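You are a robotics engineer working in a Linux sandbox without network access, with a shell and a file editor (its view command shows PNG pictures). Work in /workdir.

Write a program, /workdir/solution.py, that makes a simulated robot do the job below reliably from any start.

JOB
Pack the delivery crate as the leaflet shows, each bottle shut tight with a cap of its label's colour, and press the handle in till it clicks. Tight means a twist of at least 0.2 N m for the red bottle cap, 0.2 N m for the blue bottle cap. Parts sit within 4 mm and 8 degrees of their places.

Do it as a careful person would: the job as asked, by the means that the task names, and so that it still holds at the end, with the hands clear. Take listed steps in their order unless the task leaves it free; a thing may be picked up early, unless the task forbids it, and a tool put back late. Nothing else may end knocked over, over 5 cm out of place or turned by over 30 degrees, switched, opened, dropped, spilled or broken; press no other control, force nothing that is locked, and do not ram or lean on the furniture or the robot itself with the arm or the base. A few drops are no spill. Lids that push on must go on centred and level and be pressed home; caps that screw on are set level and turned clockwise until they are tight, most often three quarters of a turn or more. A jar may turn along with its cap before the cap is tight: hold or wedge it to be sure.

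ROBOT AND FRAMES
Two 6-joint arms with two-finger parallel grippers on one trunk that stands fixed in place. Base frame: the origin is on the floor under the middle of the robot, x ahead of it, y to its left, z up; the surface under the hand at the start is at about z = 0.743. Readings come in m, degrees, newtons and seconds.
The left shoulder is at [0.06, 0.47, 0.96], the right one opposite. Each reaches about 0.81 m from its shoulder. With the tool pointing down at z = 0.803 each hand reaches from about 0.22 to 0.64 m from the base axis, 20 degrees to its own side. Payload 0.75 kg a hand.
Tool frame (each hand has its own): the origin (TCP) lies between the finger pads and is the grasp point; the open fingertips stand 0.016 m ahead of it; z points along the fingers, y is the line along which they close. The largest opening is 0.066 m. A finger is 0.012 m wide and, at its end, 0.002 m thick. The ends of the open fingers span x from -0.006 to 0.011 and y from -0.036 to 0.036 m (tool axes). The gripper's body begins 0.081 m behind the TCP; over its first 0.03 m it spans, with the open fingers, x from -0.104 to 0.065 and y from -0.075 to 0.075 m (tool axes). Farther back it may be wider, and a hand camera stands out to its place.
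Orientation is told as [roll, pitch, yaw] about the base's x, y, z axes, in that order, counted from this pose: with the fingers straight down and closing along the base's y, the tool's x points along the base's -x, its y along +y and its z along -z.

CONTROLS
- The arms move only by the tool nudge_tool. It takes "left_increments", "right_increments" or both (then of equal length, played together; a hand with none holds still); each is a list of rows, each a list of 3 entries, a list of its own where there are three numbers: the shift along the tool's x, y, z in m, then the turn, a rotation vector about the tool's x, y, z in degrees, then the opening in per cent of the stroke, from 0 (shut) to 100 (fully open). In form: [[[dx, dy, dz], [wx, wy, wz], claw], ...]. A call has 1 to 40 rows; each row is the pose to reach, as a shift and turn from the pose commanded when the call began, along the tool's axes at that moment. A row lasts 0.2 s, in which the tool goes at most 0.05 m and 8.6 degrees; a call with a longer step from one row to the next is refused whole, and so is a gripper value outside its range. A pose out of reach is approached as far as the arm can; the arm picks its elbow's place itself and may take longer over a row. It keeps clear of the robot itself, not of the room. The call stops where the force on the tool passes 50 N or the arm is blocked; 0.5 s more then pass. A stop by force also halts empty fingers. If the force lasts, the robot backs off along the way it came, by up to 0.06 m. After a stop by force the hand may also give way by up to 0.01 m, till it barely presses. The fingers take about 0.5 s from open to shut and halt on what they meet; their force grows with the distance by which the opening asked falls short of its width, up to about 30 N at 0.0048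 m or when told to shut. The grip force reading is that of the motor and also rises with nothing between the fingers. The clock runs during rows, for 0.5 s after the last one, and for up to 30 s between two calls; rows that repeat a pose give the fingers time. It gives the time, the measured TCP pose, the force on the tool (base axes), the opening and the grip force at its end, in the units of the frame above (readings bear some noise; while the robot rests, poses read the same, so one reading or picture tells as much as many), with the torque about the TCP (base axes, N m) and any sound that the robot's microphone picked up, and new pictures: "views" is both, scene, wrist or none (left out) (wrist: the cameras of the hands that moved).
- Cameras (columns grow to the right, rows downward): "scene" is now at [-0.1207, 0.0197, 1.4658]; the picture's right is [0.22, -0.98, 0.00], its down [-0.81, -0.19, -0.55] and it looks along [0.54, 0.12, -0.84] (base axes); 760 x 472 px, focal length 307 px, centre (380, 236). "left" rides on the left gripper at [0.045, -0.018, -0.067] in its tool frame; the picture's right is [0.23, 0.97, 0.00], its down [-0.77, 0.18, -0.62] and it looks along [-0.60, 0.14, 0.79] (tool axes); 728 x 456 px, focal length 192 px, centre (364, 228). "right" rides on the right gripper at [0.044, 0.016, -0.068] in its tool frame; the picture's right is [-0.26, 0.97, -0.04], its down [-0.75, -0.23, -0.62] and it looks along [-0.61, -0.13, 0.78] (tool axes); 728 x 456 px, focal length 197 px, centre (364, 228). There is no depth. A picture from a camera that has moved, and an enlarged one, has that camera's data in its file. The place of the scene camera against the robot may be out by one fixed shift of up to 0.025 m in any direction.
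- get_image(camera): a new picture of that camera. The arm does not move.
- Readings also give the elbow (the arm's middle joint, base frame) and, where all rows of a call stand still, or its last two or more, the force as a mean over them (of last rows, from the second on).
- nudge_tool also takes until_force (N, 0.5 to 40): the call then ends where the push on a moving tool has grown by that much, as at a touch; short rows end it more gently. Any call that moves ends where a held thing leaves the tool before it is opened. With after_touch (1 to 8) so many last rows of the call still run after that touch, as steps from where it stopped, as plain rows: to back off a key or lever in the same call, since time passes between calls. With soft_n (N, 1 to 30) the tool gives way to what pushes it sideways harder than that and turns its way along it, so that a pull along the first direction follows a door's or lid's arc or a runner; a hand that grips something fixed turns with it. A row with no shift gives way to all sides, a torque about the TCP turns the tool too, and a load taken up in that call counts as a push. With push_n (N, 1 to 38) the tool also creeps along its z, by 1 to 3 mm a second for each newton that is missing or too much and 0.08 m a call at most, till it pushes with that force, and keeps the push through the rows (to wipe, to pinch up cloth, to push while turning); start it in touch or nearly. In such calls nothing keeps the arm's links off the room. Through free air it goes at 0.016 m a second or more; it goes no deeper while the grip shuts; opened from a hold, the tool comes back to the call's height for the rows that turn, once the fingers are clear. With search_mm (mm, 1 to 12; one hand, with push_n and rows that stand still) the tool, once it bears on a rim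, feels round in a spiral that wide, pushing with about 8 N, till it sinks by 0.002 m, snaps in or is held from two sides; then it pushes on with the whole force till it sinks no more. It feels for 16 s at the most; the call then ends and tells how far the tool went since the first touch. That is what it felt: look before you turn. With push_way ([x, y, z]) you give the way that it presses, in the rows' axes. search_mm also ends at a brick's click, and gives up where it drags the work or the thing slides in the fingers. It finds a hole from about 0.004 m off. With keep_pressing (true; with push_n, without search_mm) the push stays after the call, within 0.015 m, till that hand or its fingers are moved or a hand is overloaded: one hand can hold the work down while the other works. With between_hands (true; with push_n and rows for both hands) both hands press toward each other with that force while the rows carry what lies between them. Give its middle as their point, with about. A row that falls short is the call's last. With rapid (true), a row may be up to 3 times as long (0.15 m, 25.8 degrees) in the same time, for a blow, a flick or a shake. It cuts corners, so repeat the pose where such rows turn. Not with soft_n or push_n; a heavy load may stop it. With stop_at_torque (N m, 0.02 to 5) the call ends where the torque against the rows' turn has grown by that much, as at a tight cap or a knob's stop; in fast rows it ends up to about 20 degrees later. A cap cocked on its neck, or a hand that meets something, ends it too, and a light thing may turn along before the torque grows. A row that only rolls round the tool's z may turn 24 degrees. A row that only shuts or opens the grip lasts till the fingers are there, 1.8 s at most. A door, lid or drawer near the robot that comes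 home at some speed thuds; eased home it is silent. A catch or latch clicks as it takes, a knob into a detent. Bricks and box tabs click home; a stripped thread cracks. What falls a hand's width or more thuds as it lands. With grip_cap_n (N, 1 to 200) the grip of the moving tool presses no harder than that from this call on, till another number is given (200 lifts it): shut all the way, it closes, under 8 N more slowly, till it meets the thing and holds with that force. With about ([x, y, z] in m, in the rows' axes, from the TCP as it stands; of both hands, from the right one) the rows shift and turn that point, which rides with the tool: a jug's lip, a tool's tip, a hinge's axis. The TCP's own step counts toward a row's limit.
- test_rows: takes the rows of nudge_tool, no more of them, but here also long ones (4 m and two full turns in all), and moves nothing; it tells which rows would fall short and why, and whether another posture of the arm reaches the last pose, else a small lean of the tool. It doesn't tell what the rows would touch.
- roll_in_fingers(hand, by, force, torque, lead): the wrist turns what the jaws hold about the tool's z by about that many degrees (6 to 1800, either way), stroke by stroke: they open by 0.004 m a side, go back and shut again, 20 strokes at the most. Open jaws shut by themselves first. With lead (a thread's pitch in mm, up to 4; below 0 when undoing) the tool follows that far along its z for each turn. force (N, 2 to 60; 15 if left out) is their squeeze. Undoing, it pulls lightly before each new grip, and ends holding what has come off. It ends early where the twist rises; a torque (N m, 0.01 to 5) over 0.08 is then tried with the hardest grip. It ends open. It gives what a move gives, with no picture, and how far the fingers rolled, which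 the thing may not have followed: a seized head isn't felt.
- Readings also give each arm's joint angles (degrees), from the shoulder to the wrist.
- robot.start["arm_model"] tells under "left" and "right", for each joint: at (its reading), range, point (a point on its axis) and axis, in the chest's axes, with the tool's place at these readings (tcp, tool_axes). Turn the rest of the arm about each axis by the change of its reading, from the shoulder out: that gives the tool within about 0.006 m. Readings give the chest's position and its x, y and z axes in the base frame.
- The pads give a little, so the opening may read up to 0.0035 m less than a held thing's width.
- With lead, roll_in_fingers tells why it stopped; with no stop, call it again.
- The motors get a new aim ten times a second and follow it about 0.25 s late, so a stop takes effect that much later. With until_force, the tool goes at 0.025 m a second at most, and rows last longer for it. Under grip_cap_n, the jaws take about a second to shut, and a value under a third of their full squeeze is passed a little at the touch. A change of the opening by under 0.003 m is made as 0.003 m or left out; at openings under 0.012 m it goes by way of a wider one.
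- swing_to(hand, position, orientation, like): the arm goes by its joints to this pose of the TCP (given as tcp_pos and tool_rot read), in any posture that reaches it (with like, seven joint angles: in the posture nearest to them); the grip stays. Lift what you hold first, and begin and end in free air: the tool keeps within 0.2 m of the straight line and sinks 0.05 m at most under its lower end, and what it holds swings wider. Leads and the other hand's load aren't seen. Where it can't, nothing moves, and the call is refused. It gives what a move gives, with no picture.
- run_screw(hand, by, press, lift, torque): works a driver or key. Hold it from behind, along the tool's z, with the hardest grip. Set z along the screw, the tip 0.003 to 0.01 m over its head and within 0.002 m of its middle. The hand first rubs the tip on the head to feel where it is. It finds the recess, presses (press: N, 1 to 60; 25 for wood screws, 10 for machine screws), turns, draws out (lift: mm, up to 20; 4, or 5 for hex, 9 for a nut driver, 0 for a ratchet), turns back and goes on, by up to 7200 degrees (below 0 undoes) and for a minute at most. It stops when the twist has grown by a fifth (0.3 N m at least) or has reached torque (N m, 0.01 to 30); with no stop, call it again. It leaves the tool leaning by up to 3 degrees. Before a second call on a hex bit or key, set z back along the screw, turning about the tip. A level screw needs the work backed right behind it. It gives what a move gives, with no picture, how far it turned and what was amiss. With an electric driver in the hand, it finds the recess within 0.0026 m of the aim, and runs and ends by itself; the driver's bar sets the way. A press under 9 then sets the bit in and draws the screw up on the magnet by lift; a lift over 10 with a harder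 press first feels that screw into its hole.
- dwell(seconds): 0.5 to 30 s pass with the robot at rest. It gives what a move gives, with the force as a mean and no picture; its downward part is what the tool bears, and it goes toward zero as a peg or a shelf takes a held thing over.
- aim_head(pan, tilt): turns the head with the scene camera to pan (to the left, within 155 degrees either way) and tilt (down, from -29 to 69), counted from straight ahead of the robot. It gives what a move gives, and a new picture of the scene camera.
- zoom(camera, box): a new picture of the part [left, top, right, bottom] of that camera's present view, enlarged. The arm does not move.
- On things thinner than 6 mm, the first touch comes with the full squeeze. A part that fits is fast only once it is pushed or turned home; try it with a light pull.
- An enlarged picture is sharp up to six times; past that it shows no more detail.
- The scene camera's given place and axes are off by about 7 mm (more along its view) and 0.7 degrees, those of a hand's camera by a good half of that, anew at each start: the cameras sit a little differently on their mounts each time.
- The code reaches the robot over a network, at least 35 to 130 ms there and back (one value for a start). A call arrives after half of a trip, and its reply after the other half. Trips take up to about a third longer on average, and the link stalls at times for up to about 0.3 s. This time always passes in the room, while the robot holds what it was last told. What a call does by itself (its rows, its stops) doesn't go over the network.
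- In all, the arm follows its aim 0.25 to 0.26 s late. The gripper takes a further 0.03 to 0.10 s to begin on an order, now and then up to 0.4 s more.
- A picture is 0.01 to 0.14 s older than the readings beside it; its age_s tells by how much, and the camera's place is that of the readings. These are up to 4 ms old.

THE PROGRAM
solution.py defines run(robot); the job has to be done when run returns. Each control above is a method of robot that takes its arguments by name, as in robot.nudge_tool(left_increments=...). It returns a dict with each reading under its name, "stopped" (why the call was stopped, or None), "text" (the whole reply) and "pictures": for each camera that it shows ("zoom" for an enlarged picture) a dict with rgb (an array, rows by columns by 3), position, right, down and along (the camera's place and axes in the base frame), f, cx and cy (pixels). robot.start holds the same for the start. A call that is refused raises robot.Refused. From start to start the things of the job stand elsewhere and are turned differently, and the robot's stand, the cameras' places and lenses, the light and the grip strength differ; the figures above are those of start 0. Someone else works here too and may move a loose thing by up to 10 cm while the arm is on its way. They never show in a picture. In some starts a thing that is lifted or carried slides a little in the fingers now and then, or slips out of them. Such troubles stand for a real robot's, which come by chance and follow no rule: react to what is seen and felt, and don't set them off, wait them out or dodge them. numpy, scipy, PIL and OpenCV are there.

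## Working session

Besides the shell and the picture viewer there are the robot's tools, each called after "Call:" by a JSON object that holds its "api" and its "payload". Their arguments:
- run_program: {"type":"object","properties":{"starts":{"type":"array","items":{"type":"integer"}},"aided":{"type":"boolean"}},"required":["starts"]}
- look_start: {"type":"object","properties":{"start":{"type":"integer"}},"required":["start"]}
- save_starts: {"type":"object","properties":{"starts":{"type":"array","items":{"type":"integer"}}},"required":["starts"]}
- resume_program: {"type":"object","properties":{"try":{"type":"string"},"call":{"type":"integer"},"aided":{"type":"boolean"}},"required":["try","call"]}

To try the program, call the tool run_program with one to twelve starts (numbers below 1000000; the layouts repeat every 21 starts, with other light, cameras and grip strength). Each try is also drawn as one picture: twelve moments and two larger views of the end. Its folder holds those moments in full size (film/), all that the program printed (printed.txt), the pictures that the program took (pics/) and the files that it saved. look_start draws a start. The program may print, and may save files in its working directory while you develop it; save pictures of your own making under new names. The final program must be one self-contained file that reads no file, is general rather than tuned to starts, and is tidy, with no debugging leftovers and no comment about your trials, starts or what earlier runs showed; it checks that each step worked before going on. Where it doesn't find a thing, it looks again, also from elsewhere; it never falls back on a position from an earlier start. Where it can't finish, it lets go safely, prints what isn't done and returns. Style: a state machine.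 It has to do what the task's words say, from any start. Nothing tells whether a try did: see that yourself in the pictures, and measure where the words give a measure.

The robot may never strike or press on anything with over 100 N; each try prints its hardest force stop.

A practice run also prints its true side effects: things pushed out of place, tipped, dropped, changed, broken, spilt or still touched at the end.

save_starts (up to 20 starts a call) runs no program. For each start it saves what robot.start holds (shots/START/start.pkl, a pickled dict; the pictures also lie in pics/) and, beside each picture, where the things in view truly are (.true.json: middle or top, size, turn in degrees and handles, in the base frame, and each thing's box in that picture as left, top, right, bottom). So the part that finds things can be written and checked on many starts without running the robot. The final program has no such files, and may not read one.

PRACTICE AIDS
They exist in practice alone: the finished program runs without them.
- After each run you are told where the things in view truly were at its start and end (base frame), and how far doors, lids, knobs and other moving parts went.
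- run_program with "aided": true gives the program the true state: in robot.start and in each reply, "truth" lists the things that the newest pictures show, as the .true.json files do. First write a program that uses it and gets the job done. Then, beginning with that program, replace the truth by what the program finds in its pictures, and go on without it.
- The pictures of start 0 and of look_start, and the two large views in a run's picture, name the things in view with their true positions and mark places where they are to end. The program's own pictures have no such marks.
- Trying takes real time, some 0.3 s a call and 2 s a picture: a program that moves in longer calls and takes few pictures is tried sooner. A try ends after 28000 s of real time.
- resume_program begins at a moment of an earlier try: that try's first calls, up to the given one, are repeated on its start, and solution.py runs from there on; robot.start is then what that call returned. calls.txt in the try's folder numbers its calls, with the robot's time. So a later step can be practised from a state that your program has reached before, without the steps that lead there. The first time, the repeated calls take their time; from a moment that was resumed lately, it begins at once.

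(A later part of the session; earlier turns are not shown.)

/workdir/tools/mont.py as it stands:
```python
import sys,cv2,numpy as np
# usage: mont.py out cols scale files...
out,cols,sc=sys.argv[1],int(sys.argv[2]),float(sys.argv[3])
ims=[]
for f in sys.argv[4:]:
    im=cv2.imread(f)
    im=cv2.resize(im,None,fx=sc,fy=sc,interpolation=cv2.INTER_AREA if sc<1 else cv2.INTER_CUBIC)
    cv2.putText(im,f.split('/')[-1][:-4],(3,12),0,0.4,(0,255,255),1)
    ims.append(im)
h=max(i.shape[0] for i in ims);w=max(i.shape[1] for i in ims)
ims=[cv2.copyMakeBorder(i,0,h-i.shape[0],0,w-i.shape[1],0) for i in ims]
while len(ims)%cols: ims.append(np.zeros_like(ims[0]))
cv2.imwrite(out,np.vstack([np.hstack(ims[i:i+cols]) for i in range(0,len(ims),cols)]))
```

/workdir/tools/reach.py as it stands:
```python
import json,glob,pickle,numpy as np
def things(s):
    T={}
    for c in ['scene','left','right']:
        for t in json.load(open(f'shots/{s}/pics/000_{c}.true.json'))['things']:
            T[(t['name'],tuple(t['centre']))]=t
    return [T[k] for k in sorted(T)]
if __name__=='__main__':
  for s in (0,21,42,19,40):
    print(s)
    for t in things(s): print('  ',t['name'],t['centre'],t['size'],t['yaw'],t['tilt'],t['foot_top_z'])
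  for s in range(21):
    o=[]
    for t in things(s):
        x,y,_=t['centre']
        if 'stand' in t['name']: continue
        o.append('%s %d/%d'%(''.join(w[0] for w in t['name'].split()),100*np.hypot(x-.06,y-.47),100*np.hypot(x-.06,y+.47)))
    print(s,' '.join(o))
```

View /workdir/tmp/a.png

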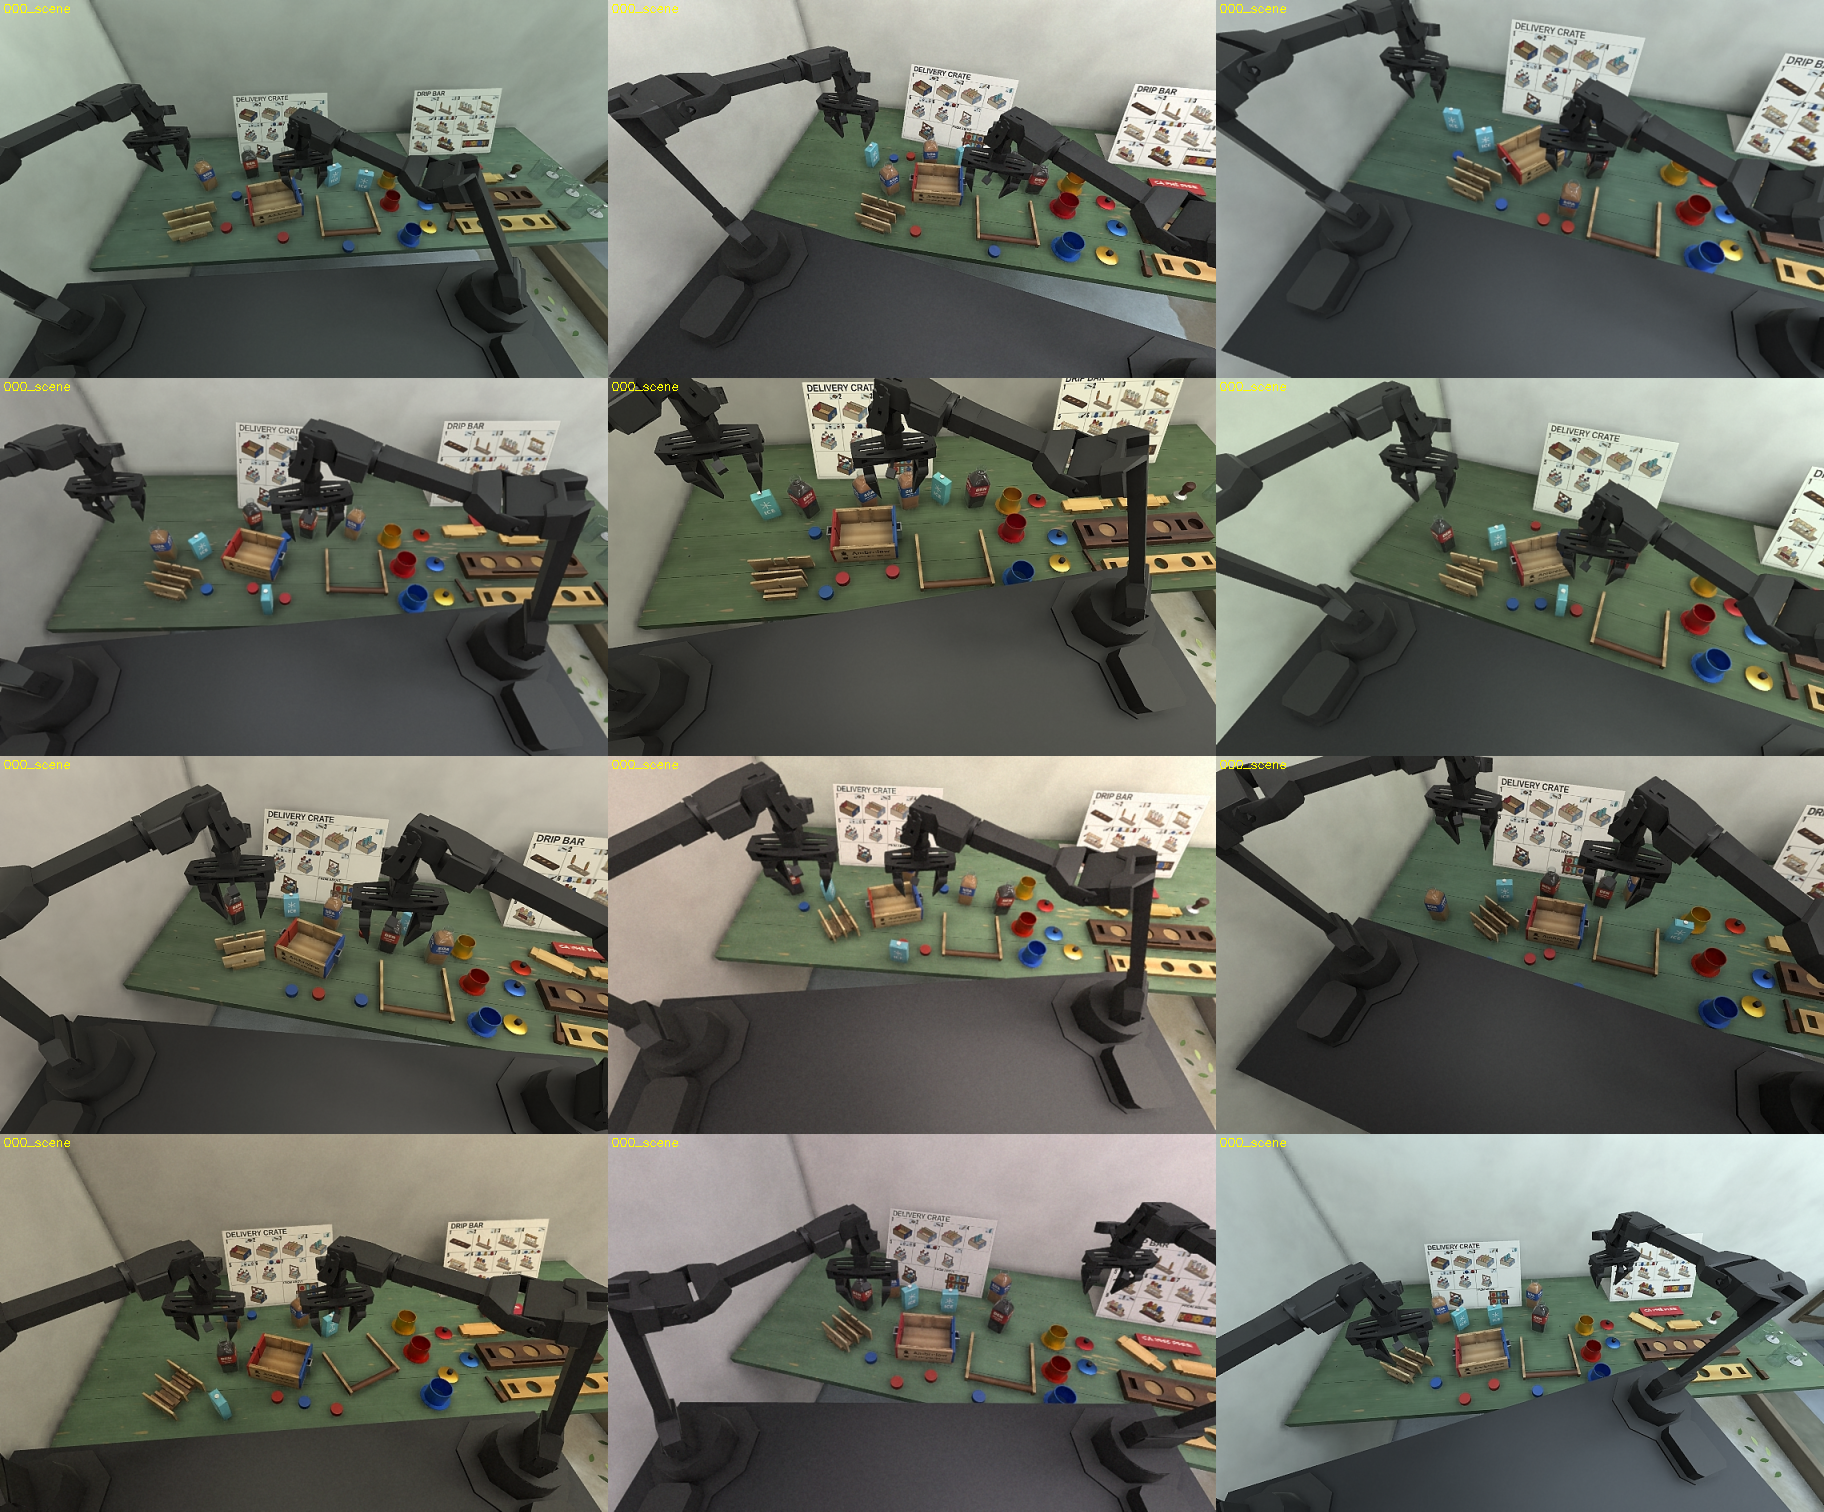

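```bash
cd /workdir; mkdir -p src exp
cat > src/geom.py <<'E'
import itertools
import math
from dataclasses import dataclass, field

import cv2
import numpy as np
from scipy import ndimage
from scipy.spatial import ConvexHull
from scipy.spatial.transform import Rotation

# ---------------------------------------------------------------- geometry

MM = 1e-3
DEG = math.pi / 180
X, Y, Z = np.eye(3)


def unit(v):
    v = np.asarray(v, float)
    return v / np.maximum(np.linalg.norm(v, axis=-1, keepdims=True), 1e-12)


def norm(v):
    return float(np.linalg.norm(v))


def wrap(angle, period=2 * math.pi):
    return (angle + period / 2) % period - period / 2


def rot(vector):
    return cv2.Rodrigues(np.asarray(vector, float))[0]


def rotvec(matrix):
    return Rotation.from_matrix(matrix).as_rotvec()


def pose(position=(0, 0, 0), rotation=None):
    T = np.eye(4)
    T[:3, 3] = position
    if rotation is not None:
        T[:3, :3] = rotation
    return T


def upright(x, y, z, yaw):
    return pose((x, y, z), rot(Z * yaw))


def yaw_of(T):
    return math.atan2(T[1, 0], T[0, 0])


def lean_of(T):
    return math.acos(min(1.0, max(-1.0, T[2, 2])))


def inverse(T):
    return pose(-T[:3, :3].T @ T[:3, 3], T[:3, :3].T)


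def apply(T, points):
    return np.asarray(points, float) @ T[:3, :3].T + T[:3, 3]


def shifted(T, shift):
    return pose(T[:3, 3] + shift, T[:3, :3])


def nudged(T, step):
    """T shifted by step[:3] and turned about its own origin by step[3:], in the outer axes."""
    return pose(T[:3, 3] + step[:3], rot(step[3:]) @ T[:3, :3])


def step_to(A, B):
    """The step for which nudged(A, step) is B."""
    return np.r_[B[:3, 3] - A[:3, 3], rotvec(B[:3, :3] @ A[:3, :3].T)]


# ---------------------------------------------------------------- kinematics

TOOL_DOWN = np.diag([-1.0, 1.0, -1.0])
UPPER_ARM, FOREARM, HAND = 0.30594, 0.300, 0.1997
ELBOW_OFFSET = 11.31 * DEG
JOINT_LOW = np.array([-170, -100, 14, -170, -100, -171]) * DEG
JOINT_HIGH = np.array([170, 68, 174, 170, 123, 171]) * DEG


def tool_pose(position, angles):
    return pose(position, Rotation.from_euler("xyz", angles, degrees=True).as_matrix() @ TOOL_DOWN)


def tool_angles(T):
    return Rotation.from_matrix(T[:3, :3] @ TOOL_DOWN).as_euler("xyz", degrees=True)


def tool_axes(heading, tilt=0.0):
    """Fingers closing level, pointing down but for a tilt toward the heading."""
    return rot(Z * heading) @ rot(-Y * tilt) @ TOOL_DOWN


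def forward(shoulder, q):
    """Tool pose, joint axes and points on them, for joint angles counted as on the right arm."""
    R = rot(Z * q[0])
    side = R[:, 1]
    elbow = shoulder + R @ rot(Y * (q[1] + ELBOW_OFFSET))[:, 2] * UPPER_ARM
    R = R @ rot(Y * (q[1] + q[2]))
    along = R[:, 2]
    wrist = elbow + along * FOREARM
    R = R @ rot(Z * q[3]) @ rot(Y * q[4])
    axes = np.array([Z, side, side, along, R[:, 1], R[:, 2]])
    points = np.array([shoulder, shoulder, elbow, wrist, wrist, wrist])
    return pose(wrist + R[:, 2] * HAND, R @ rot(Z * q[5])), axes, points


def jacobian(shoulder, q):
    T, axes, points = forward(shoulder, q)
    return np.vstack([np.cross(axes, T[:3, 3] - points).T, axes.T])


def joints_for(shoulder, T):
    """Elbow-up joint angles for a tool pose, or None where it is out of reach."""
    w = T[:3, 3] - T[:3, 2] * HAND - shoulder
    bend = (w @ w - UPPER_ARM ** 2 - FOREARM ** 2) / (2 * UPPER_ARM * FOREARM)
    if abs(bend) > 1:
        return None
    bend = math.acos(bend)
    q0 = math.atan2(w[1], w[0])
    q1 = (math.atan2(math.hypot(w[0], w[1]), w[2]) - ELBOW_OFFSET
          - math.atan2(FOREARM * math.sin(bend), UPPER_ARM + FOREARM * math.cos(bend)))
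    q2 = bend + ELBOW_OFFSET
    M = (rot(Z * q0) @ rot(Y * (q1 + q2))).T @ T[:3, :3]
    q = np.array([q0, q1, q2, math.atan2(M[1, 2], M[0, 2]), math.acos(np.clip(M[2, 2], -1, 1)),
                  math.atan2(M[2, 1], -M[2, 0])])
    return q if np.all(q > JOINT_LOW) and np.all(q < JOINT_HIGH) else None
E
cat > exp/base.py <<'E'

import pickle, time
LOG=[]
class Rec:
    def __init__(s,robot): s.r=robot; s.start=robot.start; s.Refused=robot.Refused; s.last=robot.start; s.cmd={}; s.claw={'left':100,'right':100}; LOG.append(('start',{},robot.start)); s.t0=time.time()
    def __getattr__(s,n):
        def f(**k):
            r=getattr(s.r,n)(**k)
            if 'left_tcp_pos' in r: s.last=r
            r['cmd']={h:T.copy() for h,T in s.cmd.items()}; r['real']=time.time()-s.t0
            LOG.append((n,k,r)); return r
        return f
    def T(s,h): return tool_pose(s.last[h+'_tcp_pos'],s.last[h+'_tool_rot'])
    def swing(s,h,T):
        s.cmd[h]=T
        return s.swing_to(hand=h,position=[float(v) for v in T[:3,3]],orientation=[float(v) for v in tool_angles(T)])
    def go(s,h,T,claw=None,v=0.03,w=6,hold=0,**k):
        C=s.cmd[h]; d=step_to(np.eye(4),inverse(C)@T)
        if claw is not None: s.claw[h]=claw
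        n=int(max(1,math.ceil(norm(d[:3])/v),math.ceil(norm(d[3:])/DEG/w)))
        rows=[[(d[:3]*min(i,n)/n).tolist(),(d[3:]/DEG*min(i,n)/n).tolist(),s.claw[h]] for i in range(1,n+1+hold)]
        s.cmd[h]=T
        return s.nudge_tool(**{h+'_increments':rows},**k)
    def show(s,h,tag=''):
        e=step_to(s.cmd[h],s.T(h)); r=s.last
        print(len(LOG)-1,tag,r['time'],'pos',r[h+'_tcp_pos'],'err',np.round(e[:3]/MM,1),np.round(e[3:]/DEG,1),'F',r[h+'_ft_force'],'M',r[h+'_moment'],'w',r[h+'_grip_width'],r[h+'_grasp_force'],r['stopped'])
    def extra(s):
        print('   ',[l for l in s.last['text'].split('\n') if not l.startswith(('left_','right_','chest','head','time'))], [k for k in s.last if k not in s.start])
def run(robot):
    R=Rec(robot)
    try: main(R)
    finally:
        print('real',time.time()-R.t0)
        pickle.dump([(n,k,{a:(b if a!='pictures' else {c:{x:y for x,y in p.items() if x!='rgb'} for c,p in b.items()}) for a,b in r.items()}) for n,k,r in LOG],open('log.pkl','wb'))
SH={'left':np.array([.06,.47,.96]),'right':np.array([.06,-.47,.96])}
def proj(p,P):
    d=np.asarray(P)-p['position']; return np.array([p['cx']+p['f']*(d@p['right'])/(d@p['along']),p['cy']+p['f']*(d@p['down'])/(d@p['along'])])
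def zoom_at(R,cam,p,P,k):
    u,v=proj(p,P); h,w=p['rgb'].shape[:2]; a,b=w/k/2,h/k/2
    u=min(max(u,a),w-a); v=min(max(v,b),h-b)
    return R.zoom(camera=cam,box=[int(u-a),int(v-b),int(u+a),int(v+b)])
E
cat > exp/e1.py <<'E'
def main(R):
    h='left'
    R.swing('right',pose([0.30,-0.45,1.08],tool_axes(0)))
    T=pose([0.40,0.12,0.95],tool_axes(0))
    R.swing(h,T); R.show(h,'swing'); R.extra()
    R.dwell(seconds=1); R.show(h,'dwell'); R.extra()
    R.dwell(seconds=5); R.show(h,'dwell')
    R.go(h,T); R.show(h,'zero'); R.extra()
    R.go(h,T); R.show(h,'zero')
    for ax in (X,Y,Z):
        for k in (1,1,1,1,1,1,-1,-1,-1,-1,-1,-1,-1,-1,-1,-1,-1,-1,6):
            T=shifted(T,ax*k*MM); R.go(h,T); R.show(h,str(ax*k))
    T=pose([0.33,0.08,0.80],tool_axes(0))
    R.go(h,T,claw=0); R.show(h,'above')
    R.go(h,shifted(T,-Z*0.07),v=0.003,until_force=5); R.show(h,'touch'); R.extra()
    R.go(h,R.cmd[h]); R.show(h,'zero')
    for i in range(6): R.go(h,shifted(R.cmd[h],-Z*0.003)); R.show(h,'press')
    R.go(h,shifted(R.cmd[h],Z*0.14)); R.show(h,'up')
    T=pose([0.415,0.09,0.87],tool_axes(-90*DEG))
    R.swing(h,T); R.go(h,T,claw=70,hold=2,views='both'); R.show(h)
    T=shifted(T,-Z*0.075); R.go(h,T,views='both'); R.show(h)
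    R.go(h,T,claw=0); R.show(h); R.extra()
    T=shifted(T,[-0.09,0,0.005]); R.go(h,T,v=0.01,views='both'); R.show(h)
    R.go(h,T,claw=70); R.show(h)
    T=shifted(T,Z*0.1); R.go(h,T,views='both'); R.show(h)
E
cat src/geom.py exp/base.py exp/e1.py > solution.py; python3 - <<'E'
exec(open('src/geom.py').read())
for sh,p,a in (([.06,.47,.96],[0.3287, 0.3013, 1.0925],[0.6, 1.0, -0.1]),([.06,-.47,.96],[0.2871, 0.0039, 1.0464],[-1.3, 0.7, 0.5])):
    q=joints_for(np.array(sh),tool_pose(p,a)); print(np.round(q/DEG,2), step_to(forward(np.array(sh),q)[0],tool_pose(p,a)).round(6))
E
```

```text
[-3.211e+01 -7.080e+00  9.191e+01 -2.000e-02  9.634e+01 -3.201e+01] [ 0.  0.  0.  0.  0. -0.]
[6.4370e+01 4.4610e+01 2.2930e+01 6.0000e-02 1.1393e+02 6.3890e+01] [-0.  0.  0.  0. -0. -0.]
```

Call:
{"api": "run_program", "payload": {"starts": [0], "aided": true}}

```text
start 0: the program ran to its end; ended at 84 s after 80 calls; force stops 0; side effects: none; picture: runs/005_start0/film.png
truly, at the start (base frame, m): long divider middle [0.394, 0.232, 0.775], turned -102.0 degrees; short divider middle [0.354, 0.241, 0.775], turned 78.0 degrees; ice pack middle [0.482, 0.37, 0.792], turned -169.0 degrees; short divider middle [0.314, 0.249, 0.775], turned -102.0 degrees; ice pack middle [0.618, 0.081, 0.792], turned -132.0 degrees; black coffee bottle middle [0.655, 0.202, 0.814], turned -157.0 degrees; black coffee bottle middle [0.603, 0.273, 0.814], turned -136.0 degrees; milk coffee bottle middle [0.663, -0.086, 0.814], turned 57.0 degrees; milk coffee bottle middle [0.534, -0.224, 0.814], turned 103.0 degrees; red bottle cap middle [0.541, 0.193, 0.752], turned -50.0 degrees; red bottle cap middle [0.357, 0.447, 0.752], turned -148.0 degrees; blue bottle cap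 middle [0.37, -0.092, 0.752], turned -2.0 degrees; blue bottle cap middle [0.345, -0.036, 0.752], turned -106.0 degrees; carrying handle middle [0.393, -0.231, 0.754], turned -95.0 degrees; delivery crate middle [0.481, 0.056, 0.777], turned -91.0 degrees; slotted stand middle [0.354, 0.241, 0.754], turned -102.0 degrees
truly, at the end (base frame, m): long divider middle [0.394, 0.233, 0.775], turned -103.0 degrees; short divider middle [0.353, 0.241, 0.775], turned 78.0 degrees; ice pack middle [0.482, 0.37, 0.792], turned -169.0 degrees; short divider middle [0.313, 0.25, 0.775], turned -102.0 degrees; ice pack middle [0.618, 0.081, 0.792], turned -132.0 degrees; black coffee bottle middle [0.655, 0.202, 0.814], turned -157.0 degrees; black coffee bottle middle [0.603, 0.273, 0.814], turned -136.0 degrees; milk coffee bottle middle [0.663, -0.086, 0.814], turned 57.0 degrees; milk coffee bottle middle [0.534, -0.224, 0.814], turned 103.0 degrees; red bottle cap middle [0.541, 0.193, 0.752], turned -50.0 degrees; red bottle cap middle [0.357, 0.447, 0.752], turned -148.0 degrees; blue bottle cap middle [0.37, -0.092, 0.752], turned -2.0 degrees; blue bottle cap middle [0.336, -0.043, 0.752], turned -96.0 degrees; carrying handle middle [0.393, -0.231, 0.754], turned -95.0 degrees; delivery crate middle [0.397, 0.064, 0.777], turned -90.0 degrees; slotted stand middle [0.353, 0.241, 0.754], turned -102.0 degrees
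ow lies on the row's line, as far along as the tool got
    ["left joints allow a turn about the tool's z of: [230.0, -120.0]", "stopped in row 15 (left hand): the force on the tool changed by as much as was asked; the commanded pose now lies on the row's line, as far along as the tool got"] ["left joints allow a turn about the tool's z of", 'stopped in row 15 (left hand)', 'cmd', 'real']
66 zero 66.1 pos [0.3306, 0.0831, 0.7596] err [ 0.6  3.1 29.6] [ 0.5  0.5 -0. ] F [1.1, 0.4, 4.8] M [0.04, 0.07, -0.03] w 0.0 22.9 None
67 press 66.9 pos [0.3306, 0.0831, 0.7596] err [ 0.6  3.1 32.6] [ 0.5  0.5 -0. ] F [-0.5, 1.6, 6.2] M [0.12, 0.12, 0.0] w 0.0 23.0 None
68 press 67.7 pos [0.3306, 0.083, 0.7596] err [ 0.6  3.  35.6] [ 0.4  0.4 -0. ] F [-2.1, 3.3, 8.8] M [0.2, 0.2, 0.01] w 0.0 23.0 None
69 press 68.5 pos [0.3308, 0.0829, 0.7596] err [ 0.8  2.9 38.6] [ 0.4  0.4 -0. ] F [-4.2, 5.1, 11.5] M [0.21, 0.24, -0.06] w 0.0 23.3 None
70 press 69.3 pos [0.3309, 0.0827, 0.7595] err [ 0.9  2.7 41.5] [ 0.3  0.4 -0. ] F [-4.8, 7.4, 15.9] M [0.25, 0.3, -0.05] w 0.0 23.3 None
71 press 70.2 pos [0.331, 0.0827, 0.7595] err [ 1.   2.7 44.5] [ 0.3  0.4 -0. ] F [-5.4, 9.6, 20.9] M [0.28, 0.34, -0.07] w 0.0 23.3 None
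72 press 71.0 pos [0.3311, 0.0827, 0.7594] err [ 1.1  2.7 47.4] [ 0.3  0.4 -0. ] F [-7.9, 12.7, 26.4] M [0.33, 0.42, -0.08] w 0.0 23.3 None
73 up 72.7 pos [0.3286, 0.0849, 0.8697] err [-1.4  4.9 17.7] [ 1.3  1.2 -0.1] F [0.6, 0.7, -1.8] M [-0.07, -0.02, -0.01] w 0.0 23.3 None
75  76.3 pos [0.4099, 0.0918, 0.8604] err [-5.1  1.8 -9.6] [ 1.1  1.1 -0.1] F [-2.6, 2.6, 0.9] M [-0.02, -0.07, 0.04] w 0.0462 0.1 None
76  77.5 pos [0.4107, 0.0912, 0.7899] err [-4.3  1.2 -5.1] [ 0.7  0.7 -0.1] F [0.5, -0.6, 1.4] M [0.04, 0.01, 0.0] w 0.0462 0.0 None
77  78.6 pos [0.4109, 0.0913, 0.7879] err [-4.1  1.3 -7.1] [0.6 0.6 0. ] F [0.7, -0.9, 5.6] M [0.05, 0.03, 0.01] w 0.0109 30.3 None
    ["left joints allow a turn about the tool's z of: [130.0, -210.0]"] ['left_mean force', 'right_mean force', "left joints allow a turn about the tool's z of", 'cmd', 'real']
78  81.2 pos [0.3294, 0.0985, 0.7865] err [  4.4   8.5 -13.5] [1.3 0.8 0.4] F [3.6, -2.7, 0.4] M [0.01, 0.0, 0.0] w 0.0109 29.9 None
79  82.2 pos [0.324, 0.0949, 0.7865] err [ -1.    4.9 -13.5] [ 1.3  0.8 -0.2] F [2.1, -2.5, -1.4] M [0.0, -0.02, -0.04] w 0.0458 0.1 None
80  83.7 pos [0.3227, 0.0967, 0.88] err [ -2.3   6.7 -20. ] [ 2.1  1.4 -0.1] F [0.9, 0.6, -1.3] M [-0.03, -0.03, -0.05] w 0.0458 0.1 None
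real 44.94148898124695
```

```bash
cd /workdir; d=$(ls -d runs/* | tail -1); echo $d; ls $d; cat $d/printed.txt | cut -c1-400
```

```text
runs/005_start0
calls.txt
film
film.png
log.pkl
pics
printed.txt
solution.py
2 swing 4.1 pos [0.3976, 0.1252, 0.9412] err [-2.4  5.2 -8.8] [ 1.1  1.3 -0.3] F [-3.0, 3.0, -0.8] M [0.04, -0.01, -0.07] w 0.0661 0.0 None
    [] ['cmd', 'real']
3 dwell 5.7 pos [0.3978, 0.125, 0.9411] err [-2.2  5.  -8.9] [ 1.1  1.3 -0.2] F [-2.9, 3.5, -0.9] M [0.04, 0.04, -0.06] w 0.0661 0.0 None
    [] ['left_mean force', 'right_mean force', 'cmd', 'real']
4 dwell 11.3 pos [0.3978, 0.125, 0.9411] err [-2.2  5.  -8.9] [ 1.1  1.3 -0.2] F [-3.0, 3.5, -0.9] M [0.02, 0.05, -0.04] w 0.0661 0.1 None
5 zero 12.2 pos [0.3978, 0.125, 0.9411] err [-2.2  5.  -8.9] [ 1.1  1.3 -0.2] F [-3.7, 2.9, -1.0] M [0.0, 0.03, -0.06] w 0.0661 0.1 None
    ["left joints allow a turn about the tool's z of: [220.0, -130.0]"] ['left_mean force', 'right_mean force', "left joints allow a turn about the tool's z of", 'cmd', 'real']
6 zero 13.0 pos [0.3978, 0.125, 0.9411] err [-2.2  5.  -8.9] [ 1.1  1.3 -0.2] F [-2.1, 2.6, 0.3] M [0.02, 0.02, -0.03] w 0.0661 0.0 None
7 [1. 0. 0.] 13.8 pos [0.3982, 0.1245, 0.9407] err [-2.8  4.5 -9.3] [ 1.   1.3 -0.2] F [-3.4, 3.4, 0.2] M [0.05, 0.0, -0.04] w 0.0661 0.2 None
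8 [1. 0. 0.] 14.6 pos [0.3984, 0.1243, 0.9406] err [-3.6  4.3 -9.4] [ 1.   1.2 -0.2] F [-2.6, 3.2, 0.3] M [0.03, 0.04, 0.02] w 0.0661 0.1 None
9 [1. 0. 0.] 15.4 pos [0.3993, 0.1235, 0.9407] err [-3.7  3.5 -9.3] [ 1.   1.2 -0.2] F [-3.5, 4.3, -1.3] M [0.01, 0.02, 0.0] w 0.0661 0.0 None
10 [1. 0. 0.] 16.2 pos [0.4001, 0.1225, 0.9408] err [-3.9  2.5 -9.2] [ 1.   1.2 -0.2] F [-3.9, 2.7, -1.5] M [-0.02, -0.01, -0.01] w 0.0661 0.0 None
11 [1. 0. 0.] 17.0 pos [0.4009, 0.1218, 0.9413] err [-4.1  1.8 -8.7] [ 0.9  1.1 -0.2] F [-3.4, 3.7, -1.3] M [-0.01, -0.01, 0.0] w 0.0661 0.1 None
12 [1. 0. 0.] 17.8 pos [0.4013, 0.1215, 0.9412] err [-4.7  1.5 -8.8] [ 0.9  1.1 -0.2] F [-3.7, 4.0, -0.5] M [-0.05, -0.04, 0.01] w 0.0661 0.0 None
13 [-1. -0. -0.] 18.6 pos [0.4013, 0.1215, 0.9412] err [-3.7  1.5 -8.8] [ 0.9  1.1 -0.2] F [-2.5, 3.1, -1.3] M [-0.02, -0.02, -0.01] w 0.0661 0.1 None
14 [-1. -0. -0.] 19.4 pos [0.4013, 0.1214, 0.9412] err [-2.7  1.4 -8.8] [ 0.9  1.1 -0.2] F [-0.8, 0.7, -0.1] M [0.03, 0.05, 0.01] w 0.0661 0.0 None
15 [-1. -0. -0.] 20.2 pos [0.4017, 0.1213, 0.9411] err [-1.3  1.3 -8.9] [ 0.8  1.  -0.2] F [1.4, -1.7, 1.0] M [0.04, 0.0, 0.03] w 0.0661 0.0 None
16 [-1. -0. -0.] 21.2 pos [0.4018, 0.1212, 0.9411] err [-0.2  1.2 -8.9] [ 0.8  1.  -0.2] F [1.8, -2.0, 1.0] M [0.02, 0.04, -0.06] w 0.0661 0.1 None
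17 [-1. -0. -0.] 22.0 pos [0.4012, 0.1218, 0.9401] err [ 0.2  1.8 -9.9] [ 0.9  1.1 -0.2] F [1.7, -1.4, 0.5] M [0.03, 0.04, -0.03] w 0.0661 0.1 None
18 [-1. -0. -0.] 22.8 pos [0.4004, 0.1224, 0.9381] err [  0.4   2.4 -11.9] [ 1.   1.3 -0.2] F [3.0, -3.3, -0.4] M [0.04, 0.07, -0.03] w 0.0661 0.1 None
19 [-1. -0. -0.] 23.6 pos [0.3997, 0.1231, 0.9365] err [  0.7   3.1 -13.5] [ 1.2  1.4 -0.1] F [3.3, -3.6, 0.5] M [0.0, -0.01, -0.02] w 0.0661 0.1 None
20 [-1. -0. -0.] 24.4 pos [0.3997, 0.1232, 0.9364] err [  1.7   3.2 -13.6] [ 1.2  1.4 -0.1] F [4.0, -3.6, -0.2] M [0.03, 0.03, -0.07] w 0.0661 0.1 None
21 [-1. -0. -0.] 25.3 pos [0.3985, 0.1232, 0.9344] err [  1.5   3.2 -15.6] [ 1.3  1.5 -0. ] F [4.3, -3.8, 0.6] M [0.01, 0.03, -0.05] w 0.0661 0.1 None
22 [-1. -0. -0.] 26.1 pos [0.3981, 0.1235, 0.9339] err [  2.1   3.5 -16.1] [ 1.4  1.5 -0. ] F [3.3, -3.5, -0.2] M [0.04, 0.02, -0.05] w 0.0661 0.1 None
23 [-1. -0. -0.] 26.9 pos [0.3968, 0.1237, 0.9326] err [  1.8   3.7 -17.4] [ 1.5  1.6 -0. ] F [5.3, -3.5, -0.4] M [0.08, 0.01, -0.04] w 0.0661 0.2 None
24 [-1. -0. -0.] 27.7 pos [0.3955, 0.1227, 0.9325] err [  1.5   2.7 -17.5] [ 1.5  1.6 -0. ] F [5.2, -4.3, 0.4] M [0.05, 0.09, -0.04] w 0.0661 0.0 None
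25 [6. 0. 0.] 28.5 pos [0.3962, 0.122, 0.9354] err [ -3.8   2.  -14.6] [ 1.4  1.5 -0.1] F [-1.9, 1.7, -0.4] M [-0.03, -0.04, 0.06] w 0.0661 0.1 None
26 [0. 1. 0.] 29.3 pos [0.3963, 0.1219, 0.9356] err [ -3.7   0.9 -14.4] [ 1.4  1.5 -0.1] F [1.0, -1.3, -0.8] M [0.0, -0.03, 0.02] w 0.0661 0.0 None
27 [0. 1. 0.] 30.1 pos [0.3963, 0.1219, 0.9356] err [ -3.7  -0.1 -14.4] [ 1.3  1.5 -0.1] F [1.8, -1.8, -0.8] M [0.03, 0.01, 0.04] w 0.0661 0.1 None
28 [0. 1. 0.] 30.9 pos [0.3966, 0.1221, 0.9356] err [ -3.4  -0.9 -14.4] [ 1.3  1.5 -0.1] F [3.6, -3.5, 0.6] M [0.04, 0.0, 0.03] w 0.0661 0.0 None
29 [0. 1. 0.] 31.8 pos [0.3966, 0.1231, 0.9338] err [ -3.4  -0.9 -16.2] [ 1.4  1.6 -0.1] F [2.6, -3.8, 0.9] M [0.01, 0.03, 0.03] w 0.0661 0.1 None
30 [0. 1. 0.] 32.6 pos [0.3969, 0.1234, 0.9338] err [ -3.1  -1.6 -16.2] [ 1.4  1.6 -0.2] F [3.7, -3.7, -0.9] M [0.06, 0.03, 0.05] w 0.0661 0.2 None
31 [0. 1. 0.] 33.4 pos [0.3975, 0.1249, 0.9328] err [ -2.5  -1.1 -17.2] [ 1.4  1.6 -0.1] F [3.4, -4.4, 0.3] M [0.04, 0.02, 0.04] w 0.0661 0.0 None
32 [-0. -1. -0.] 34.2 pos [0.3975, 0.125, 0.9327] err [ -2.5   0.  -17.3] [ 1.5  1.6 -0.1] F [2.9, -2.3, -0.5] M [0.01, 0.03, 0.03] w 0.0661 0.0 None
33 [-0. -1. -0.] 35.1 pos [0.3975, 0.125, 0.9327] err [ -2.5   1.  -17.3] [ 1.5  1.6 -0.1] F [2.3, -0.9, -0.8] M [-0.03, -0.06, 0.01] w 0.0661 0.0 None
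34 [-0. -1. -0.] 36.0 pos [0.3974, 0.125, 0.9327] err [ -2.6   2.  -17.3] [ 1.5  1.7 -0.1] F [0.8, -0.5, -1.4] M [-0.04, -0.02, 0.0] w 0.0661 0.0 None
35 [-0. -1. -0.] 36.9 pos [0.3971, 0.1253, 0.9328] err [ -2.9   3.3 -17.2] [ 1.5  1.7 -0.1] F [-0.7, 0.5, -0.9] M [-0.04, -0.02, -0.01] w 0.0661 0.0 None
36 [-0. -1. -0.] 37.7 pos [0.3971, 0.1253, 0.933] err [ -2.9   4.3 -17. ] [ 1.6  1.7 -0.1] F [-1.6, 2.7, -1.2] M [-0.03, -0.07, -0.01] w 0.0661 0.0 None
37 [-0. -1. -0.] 38.5 pos [0.3979, 0.1247, 0.935] err [ -2.1   4.7 -15. ] [ 1.5  1.6 -0.1] F [-2.3, 2.0, -1.3] M [-0.02, -0.04, -0.03] w 0.0661 0.0 None
38 [-0. -1. -0.] 39.4 pos [0.3982, 0.1244, 0.9354] err [ -1.8   5.4 -14.6] [ 1.4  1.6 -0.1] F [-1.8, 2.4, -1.8] M [-0.03, -0.06, -0.01] w 0.0661 0.1 None
39 [-0. -1. -0.] 40.2 pos [0.3992, 0.1233, 0.9381] err [ -0.8   5.3 -11.9] [ 1.2  1.4 -0.1] F [-3.1, 3.2, -1.0] M [-0.02, -0.08, -0.06] w 0.0661 0.1 None
40 [-0. -1. -0.] 41.0 pos [0.3998, 0.1224, 0.9398] err [ -0.2   5.4 -10.2] [ 1.   1.2 -0. ] F [-3.4, 3.0, -0.8] M [-0.04, -0.04, -0.04] w 0.0661 0.0 None
41 [-0. -1. -0.] 41.9 pos [0.3994, 0.1208, 0.9409] err [-0.6  4.8 -9.1] [ 0.9  1.1 -0. ] F [-3.0, 4.7, -0.7] M [0.01, -0.04, -0.07] w 0.0661 0.0 None
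42 [-0. -1. -0.] 42.7 pos [0.4001, 0.1197, 0.9398] err [  0.1   4.7 -10.2] [ 0.9  1.1 -0. ] F [-3.7, 3.1, -0.3] M [-0.03, -0.04, -0.01] w 0.0661 0.0 None
43 [-0. -1. -0.] 43.5 pos [0.3997, 0.1193, 0.9405] err [-0.3  5.3 -9.5] [ 1.   1.1 -0. ] F [-2.5, 3.9, -0.5] M [-0.03, -0.03, -0.05] w 0.0661 0.0 None
44 [0. 6. 0.] 44.3 pos [0.399, 0.1198, 0.9384] err [ -1.   -0.2 -11.6] [ 1.1  1.3 -0. ] F [2.4, -3.0, 0.9] M [0.08, 0.01, 0.01] w 0.0661 0.0 None
45 [0. 0. 1.] 45.1 pos [0.399, 0.1198, 0.9382] err [ -1.   -0.2 -12.8] [ 1.1  1.3 -0. ] F [1.6, -1.9, 0.0] M [-0.02, -0.02, 0.05] w 0.0661 0.0 None
46 [0. 0. 1.] 45.9 pos [0.3987, 0.1201, 0.9382] err [ -1.3   0.1 -13.8] [ 1.2  1.3 -0. ] F [1.2, -1.4, -0.5] M [-0.04, -0.05, 0.04] w 0.0661 0.0 None
47 [0. 0. 1.] 46.7 pos [0.3982, 0.1205, 0.9381] err [ -1.8   0.5 -14.9] [ 1.2  1.4 -0. ] F [1.1, -2.1, -0.2] M [-0.04, -0.05, 0.03] w 0.0661 0.1 None
48 [0. 0. 1.] 47.5 pos [0.3978, 0.121, 0.9382] err [ -2.2   1.  -15.8] [ 1.4  1.5 -0. ] F [0.5, -0.2, -0.9] M [-0.05, -0.05, 0.0] w 0.0661 0.2 None
49 [0. 0. 1.] 48.4 pos [0.3978, 0.1211, 0.9382] err [ -2.2   1.1 -16.8] [ 1.4  1.6 -0. ] F [-0.4, -0.7, -0.6] M [0.03, -0.05, 0.05] w 0.0661 0.1 None
50 [0. 0. 1.] 49.2 pos [0.3973, 0.1219, 0.9383] err [ -2.7   1.9 -17.7] [ 1.6  1.8 -0. ] F [-1.5, 0.6, -1.7] M [-0.03, -0.04, 0.02] w 0.0661 0.0 None
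51 [-0. -0. -1.] 50.0 pos [0.3973, 0.1219, 0.9383] err [ -2.7   1.9 -16.7] [ 1.6  1.8 -0. ] F [0.4, -1.0, -1.1] M [0.02, 0.03, 0.03] w 0.0661 0.1 None
52 [-0. -0. -1.] 50.8 pos [0.3977, 0.1212, 0.9384] err [ -2.3   1.2 -15.6] [ 1.4  1.6 -0. ] F [3.6, -2.4, -0.2] M [0.06, 0.07, -0.01] w 0.0661 0.1 None
53 [-0. -0. -1.] 51.6 pos [0.3978, 0.1212, 0.9384] err [ -2.2   1.2 -14.6] [ 1.4  1.6 -0. ] F [2.3, -2.4, 0.3] M [0.06, 0.05, 0.01] w 0.0661 0.1 None
54 [-0. -0. -1.] 52.4 pos [0.3984, 0.1204, 0.9381] err [ -1.6   0.4 -13.9] [ 1.2  1.4 -0. ] F [2.2, -3.7, 0.8] M [0.03, 0.04, 0.03] w 0.0661 0.0 None
55 [-0. -0. -1.] 53.2 pos [0.3984, 0.1204, 0.9381] err [ -1.6   0.4 -12.9] [ 1.2  1.4 -0. ] F [3.8, -3.6, 0.6] M [0.07, 0.05, 0.05] w 0.0661 0.1 None
56 [-0. -0. -1.] 54.0 pos [0.3987, 0.1203, 0.9373] err [ -1.3   0.3 -12.7] [ 1.1  1.3 -0. ] F [2.0, -3.7, -0.4] M [0.03, 0.04, 0.02] w 0.0661 0.1 None
57 [-0. -0. -1.] 54.9 pos [0.3983, 0.1208, 0.9356] err [ -1.7   0.8 -13.4] [ 1.2  1.4 -0. ] F [4.1, -3.5, -0.3] M [0.04, 0.03, 0.01] w 0.0661 0.1 None
58 [-0. -0. -1.] 55.7 pos [0.3984, 0.1208, 0.9346] err [ -1.6   0.8 -13.4] [ 1.1  1.3 -0. ] F [3.0, -3.2, -0.1] M [-0.01, -0.01, 0.01] w 0.0661 0.2 None
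59 [-0. -0. -1.] 56.5 pos [0.3985, 0.1206, 0.9342] err [ -1.5   0.6 -12.8] [ 1.1  1.2 -0. ] F [2.0, -3.7, 2.0] M [0.06, 0.0, 0.01] w 0.0661 0.0 None
60 [-0. -0. -1.] 57.4 pos [0.3986, 0.1206, 0.9342] err [ -1.4   0.6 -11.8] [ 1.1  1.2 -0. ] F [2.7, -2.8, -0.5] M [0.05, 0.01, 0.05] w 0.0661 0.1 None
61 [-0. -0. -1.] 58.2 pos [0.3988, 0.1203, 0.934] err [ -1.2   0.3 -11. ] [ 1.   1.2 -0. ] F [2.2, -2.7, 0.3] M [0.04, 0.04, 0.02] w 0.0661 0.1 None
62 [-0. -0. -1.] 59.0 pos [0.399, 0.12, 0.9337] err [ -1.    0.  -10.3] [ 0.9  1.1 -0. ] F [1.2, -2.5, 0.9] M [0.06, 0.04, 0.04] w 0.0661 0.0 None
63 [0. 0. 6.] 59.8 pos [0.3972, 0.1218, 0.9335] err [ -2.8   1.8 -16.5] [ 1.4  1.6 -0. ] F [0.3, -0.1, -1.9] M [0.01, -0.06, 0.04] w 0.0661 0.1 None
64 above 61.6 pos [0.3308, 0.0828, 0.7967] err [ 0.8  2.8 -3.3] [ 0.5  0.5 -0.1] F [0.8, 0.4, 1.7] M [0.07, -0.02, -0.04] w 0.0 23.3 None
65 touch 65.3 pos [0.3306, 0.0831, 0.7596] err [ 0.6  3.1 29.6] [ 0.5  0.5 -0. ] F [0.1, -0.1, 5.4] M [0.05, 0.07, -0.05] w 0.0 24.0 stopped in row 15 (left hand): the force on the tool changed by as much as was asked; the commanded pose now lies on the row's line, as far along as the tool got
    ["left joints allow a turn about the tool's z of: [230.0, -120.0]", "stopped in row 15 (left hand): the force on the tool changed by as much as was asked; the commanded pose now lies on the row's line, as far along as the tool got"] ["left joints allow a turn about the tool's z of", 'stopped in row 15 (left hand)', 'cmd', 'real']
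66 zero 66.1 pos [0.3306, 0.0831, 0.7596] err [ 0.6  3.1 29.6] [ 0.5  0.5 -0. ] F [1.1, 0.4, 4.8] M [0.04, 0.07, -0.03] w 0.0 22.9 None
67 press 66.9 pos [0.3306, 0.0831, 0.7596] err [ 0.6  3.1 32.6] [ 0.5  0.5 -0. ] F [-0.5, 1.6, 6.2] M [0.12, 0.12, 0.0] w 0.0 23.0 None
68 press 67.7 pos [0.3306, 0.083, 0.7596] err [ 0.6  3.  35.6] [ 0.4  0.4 -0. ] F [-2.1, 3.3, 8.8] M [0.2, 0.2, 0.01] w 0.0 23.0 None
69 press 68.5 pos [0.3308, 0.0829, 0.7596] err [ 0.8  2.9 38.6] [ 0.4  0.4 -0. ] F [-4.2, 5.1, 11.5] M [0.21, 0.24, -0.06] w 0.0 23.3 None
70 press 69.3 pos [0.3309, 0.0827, 0.7595] err [ 0.9  2.7 41.5] [ 0.3  0.4 -0. ] F [-4.8, 7.4, 15.9] M [0.25, 0.3, -0.05] w 0.0 23.3 None
71 press 70.2 pos [0.331, 0.0827, 0.7595] err [ 1.   2.7 44.5] [ 0.3  0.4 -0. ] F [-5.4, 9.6, 20.9] M [0.28, 0.34, -0.07] w 0.0 23.3 None
72 press 71.0 pos [0.3311, 0.0827, 0.7594] err [ 1.1  2.7 47.4] [ 0.3  0.4 -0. ] F [-7.9, 12.7, 26.4] M [0.33, 0.42, -0.08] w 0.0 23.3 None
73 up 72.7 pos [0.3286, 0.0849, 0.8697] err [-1.4  4.9 17.7] [ 1.3  1.2 -0.1] F [0.6, 0.7, -1.8] M [-0.07, -0.02, -0.01] w 0.0 23.3 None
75  76.3 pos [0.4099, 0.0918, 0.8604] err [-5.1  1.8 -9.6] [ 1.1  1.1 -0.1] F [-2.6, 2.6, 0.9] M [-0.02, -0.07, 0.04] w 0.0462 0.1 None
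76  77.5 pos [0.4107, 0.0912, 0.7899] err [-4.3  1.2 -5.1] [ 0.7  0.7 -0.1] F [0.5, -0.6, 1.4] M [0.04, 0.01, 0.0] w 0.0462 0.0 None
77  78.6 pos [0.4109, 0.0913, 0.7879] err [-4.1  1.3 -7.1] [0.6 0.6 0. ] F [0.7, -0.9, 5.6] M [0.05, 0.03, 0.01] w 0.0109 30.3 None
    ["left joints allow a turn about the tool's z of: [130.0, -210.0]"] ['left_mean force', 'right_mean force', "left joints allow a turn about the tool's z of", 'cmd', 'real']
78  81.2 pos [0.3294, 0.0985, 0.7865] err [  4.4   8.5 -13.5] [1.3 0.8 0.4] F [3.6, -2.7, 0.4] M [0.01, 0.0, 0.0] w 0.0109 29.9 None
79  82.2 pos [0.324, 0.0949, 0.7865] err [ -1.    4.9 -13.5] [ 1.3  0.8 -0.2] F [2.1, -2.5, -1.4] M [0.0, -0.02, -0.04] w 0.0458 0.1 None
80  83.7 pos [0.3227, 0.0967, 0.88] err [ -2.3   6.7 -20. ] [ 2.1  1.4 -0.1] F [0.9, 0.6, -1.3] M [-0.03, -0.03, -0.05] w 0.0458 0.1 None
real 44.94148898124695
```

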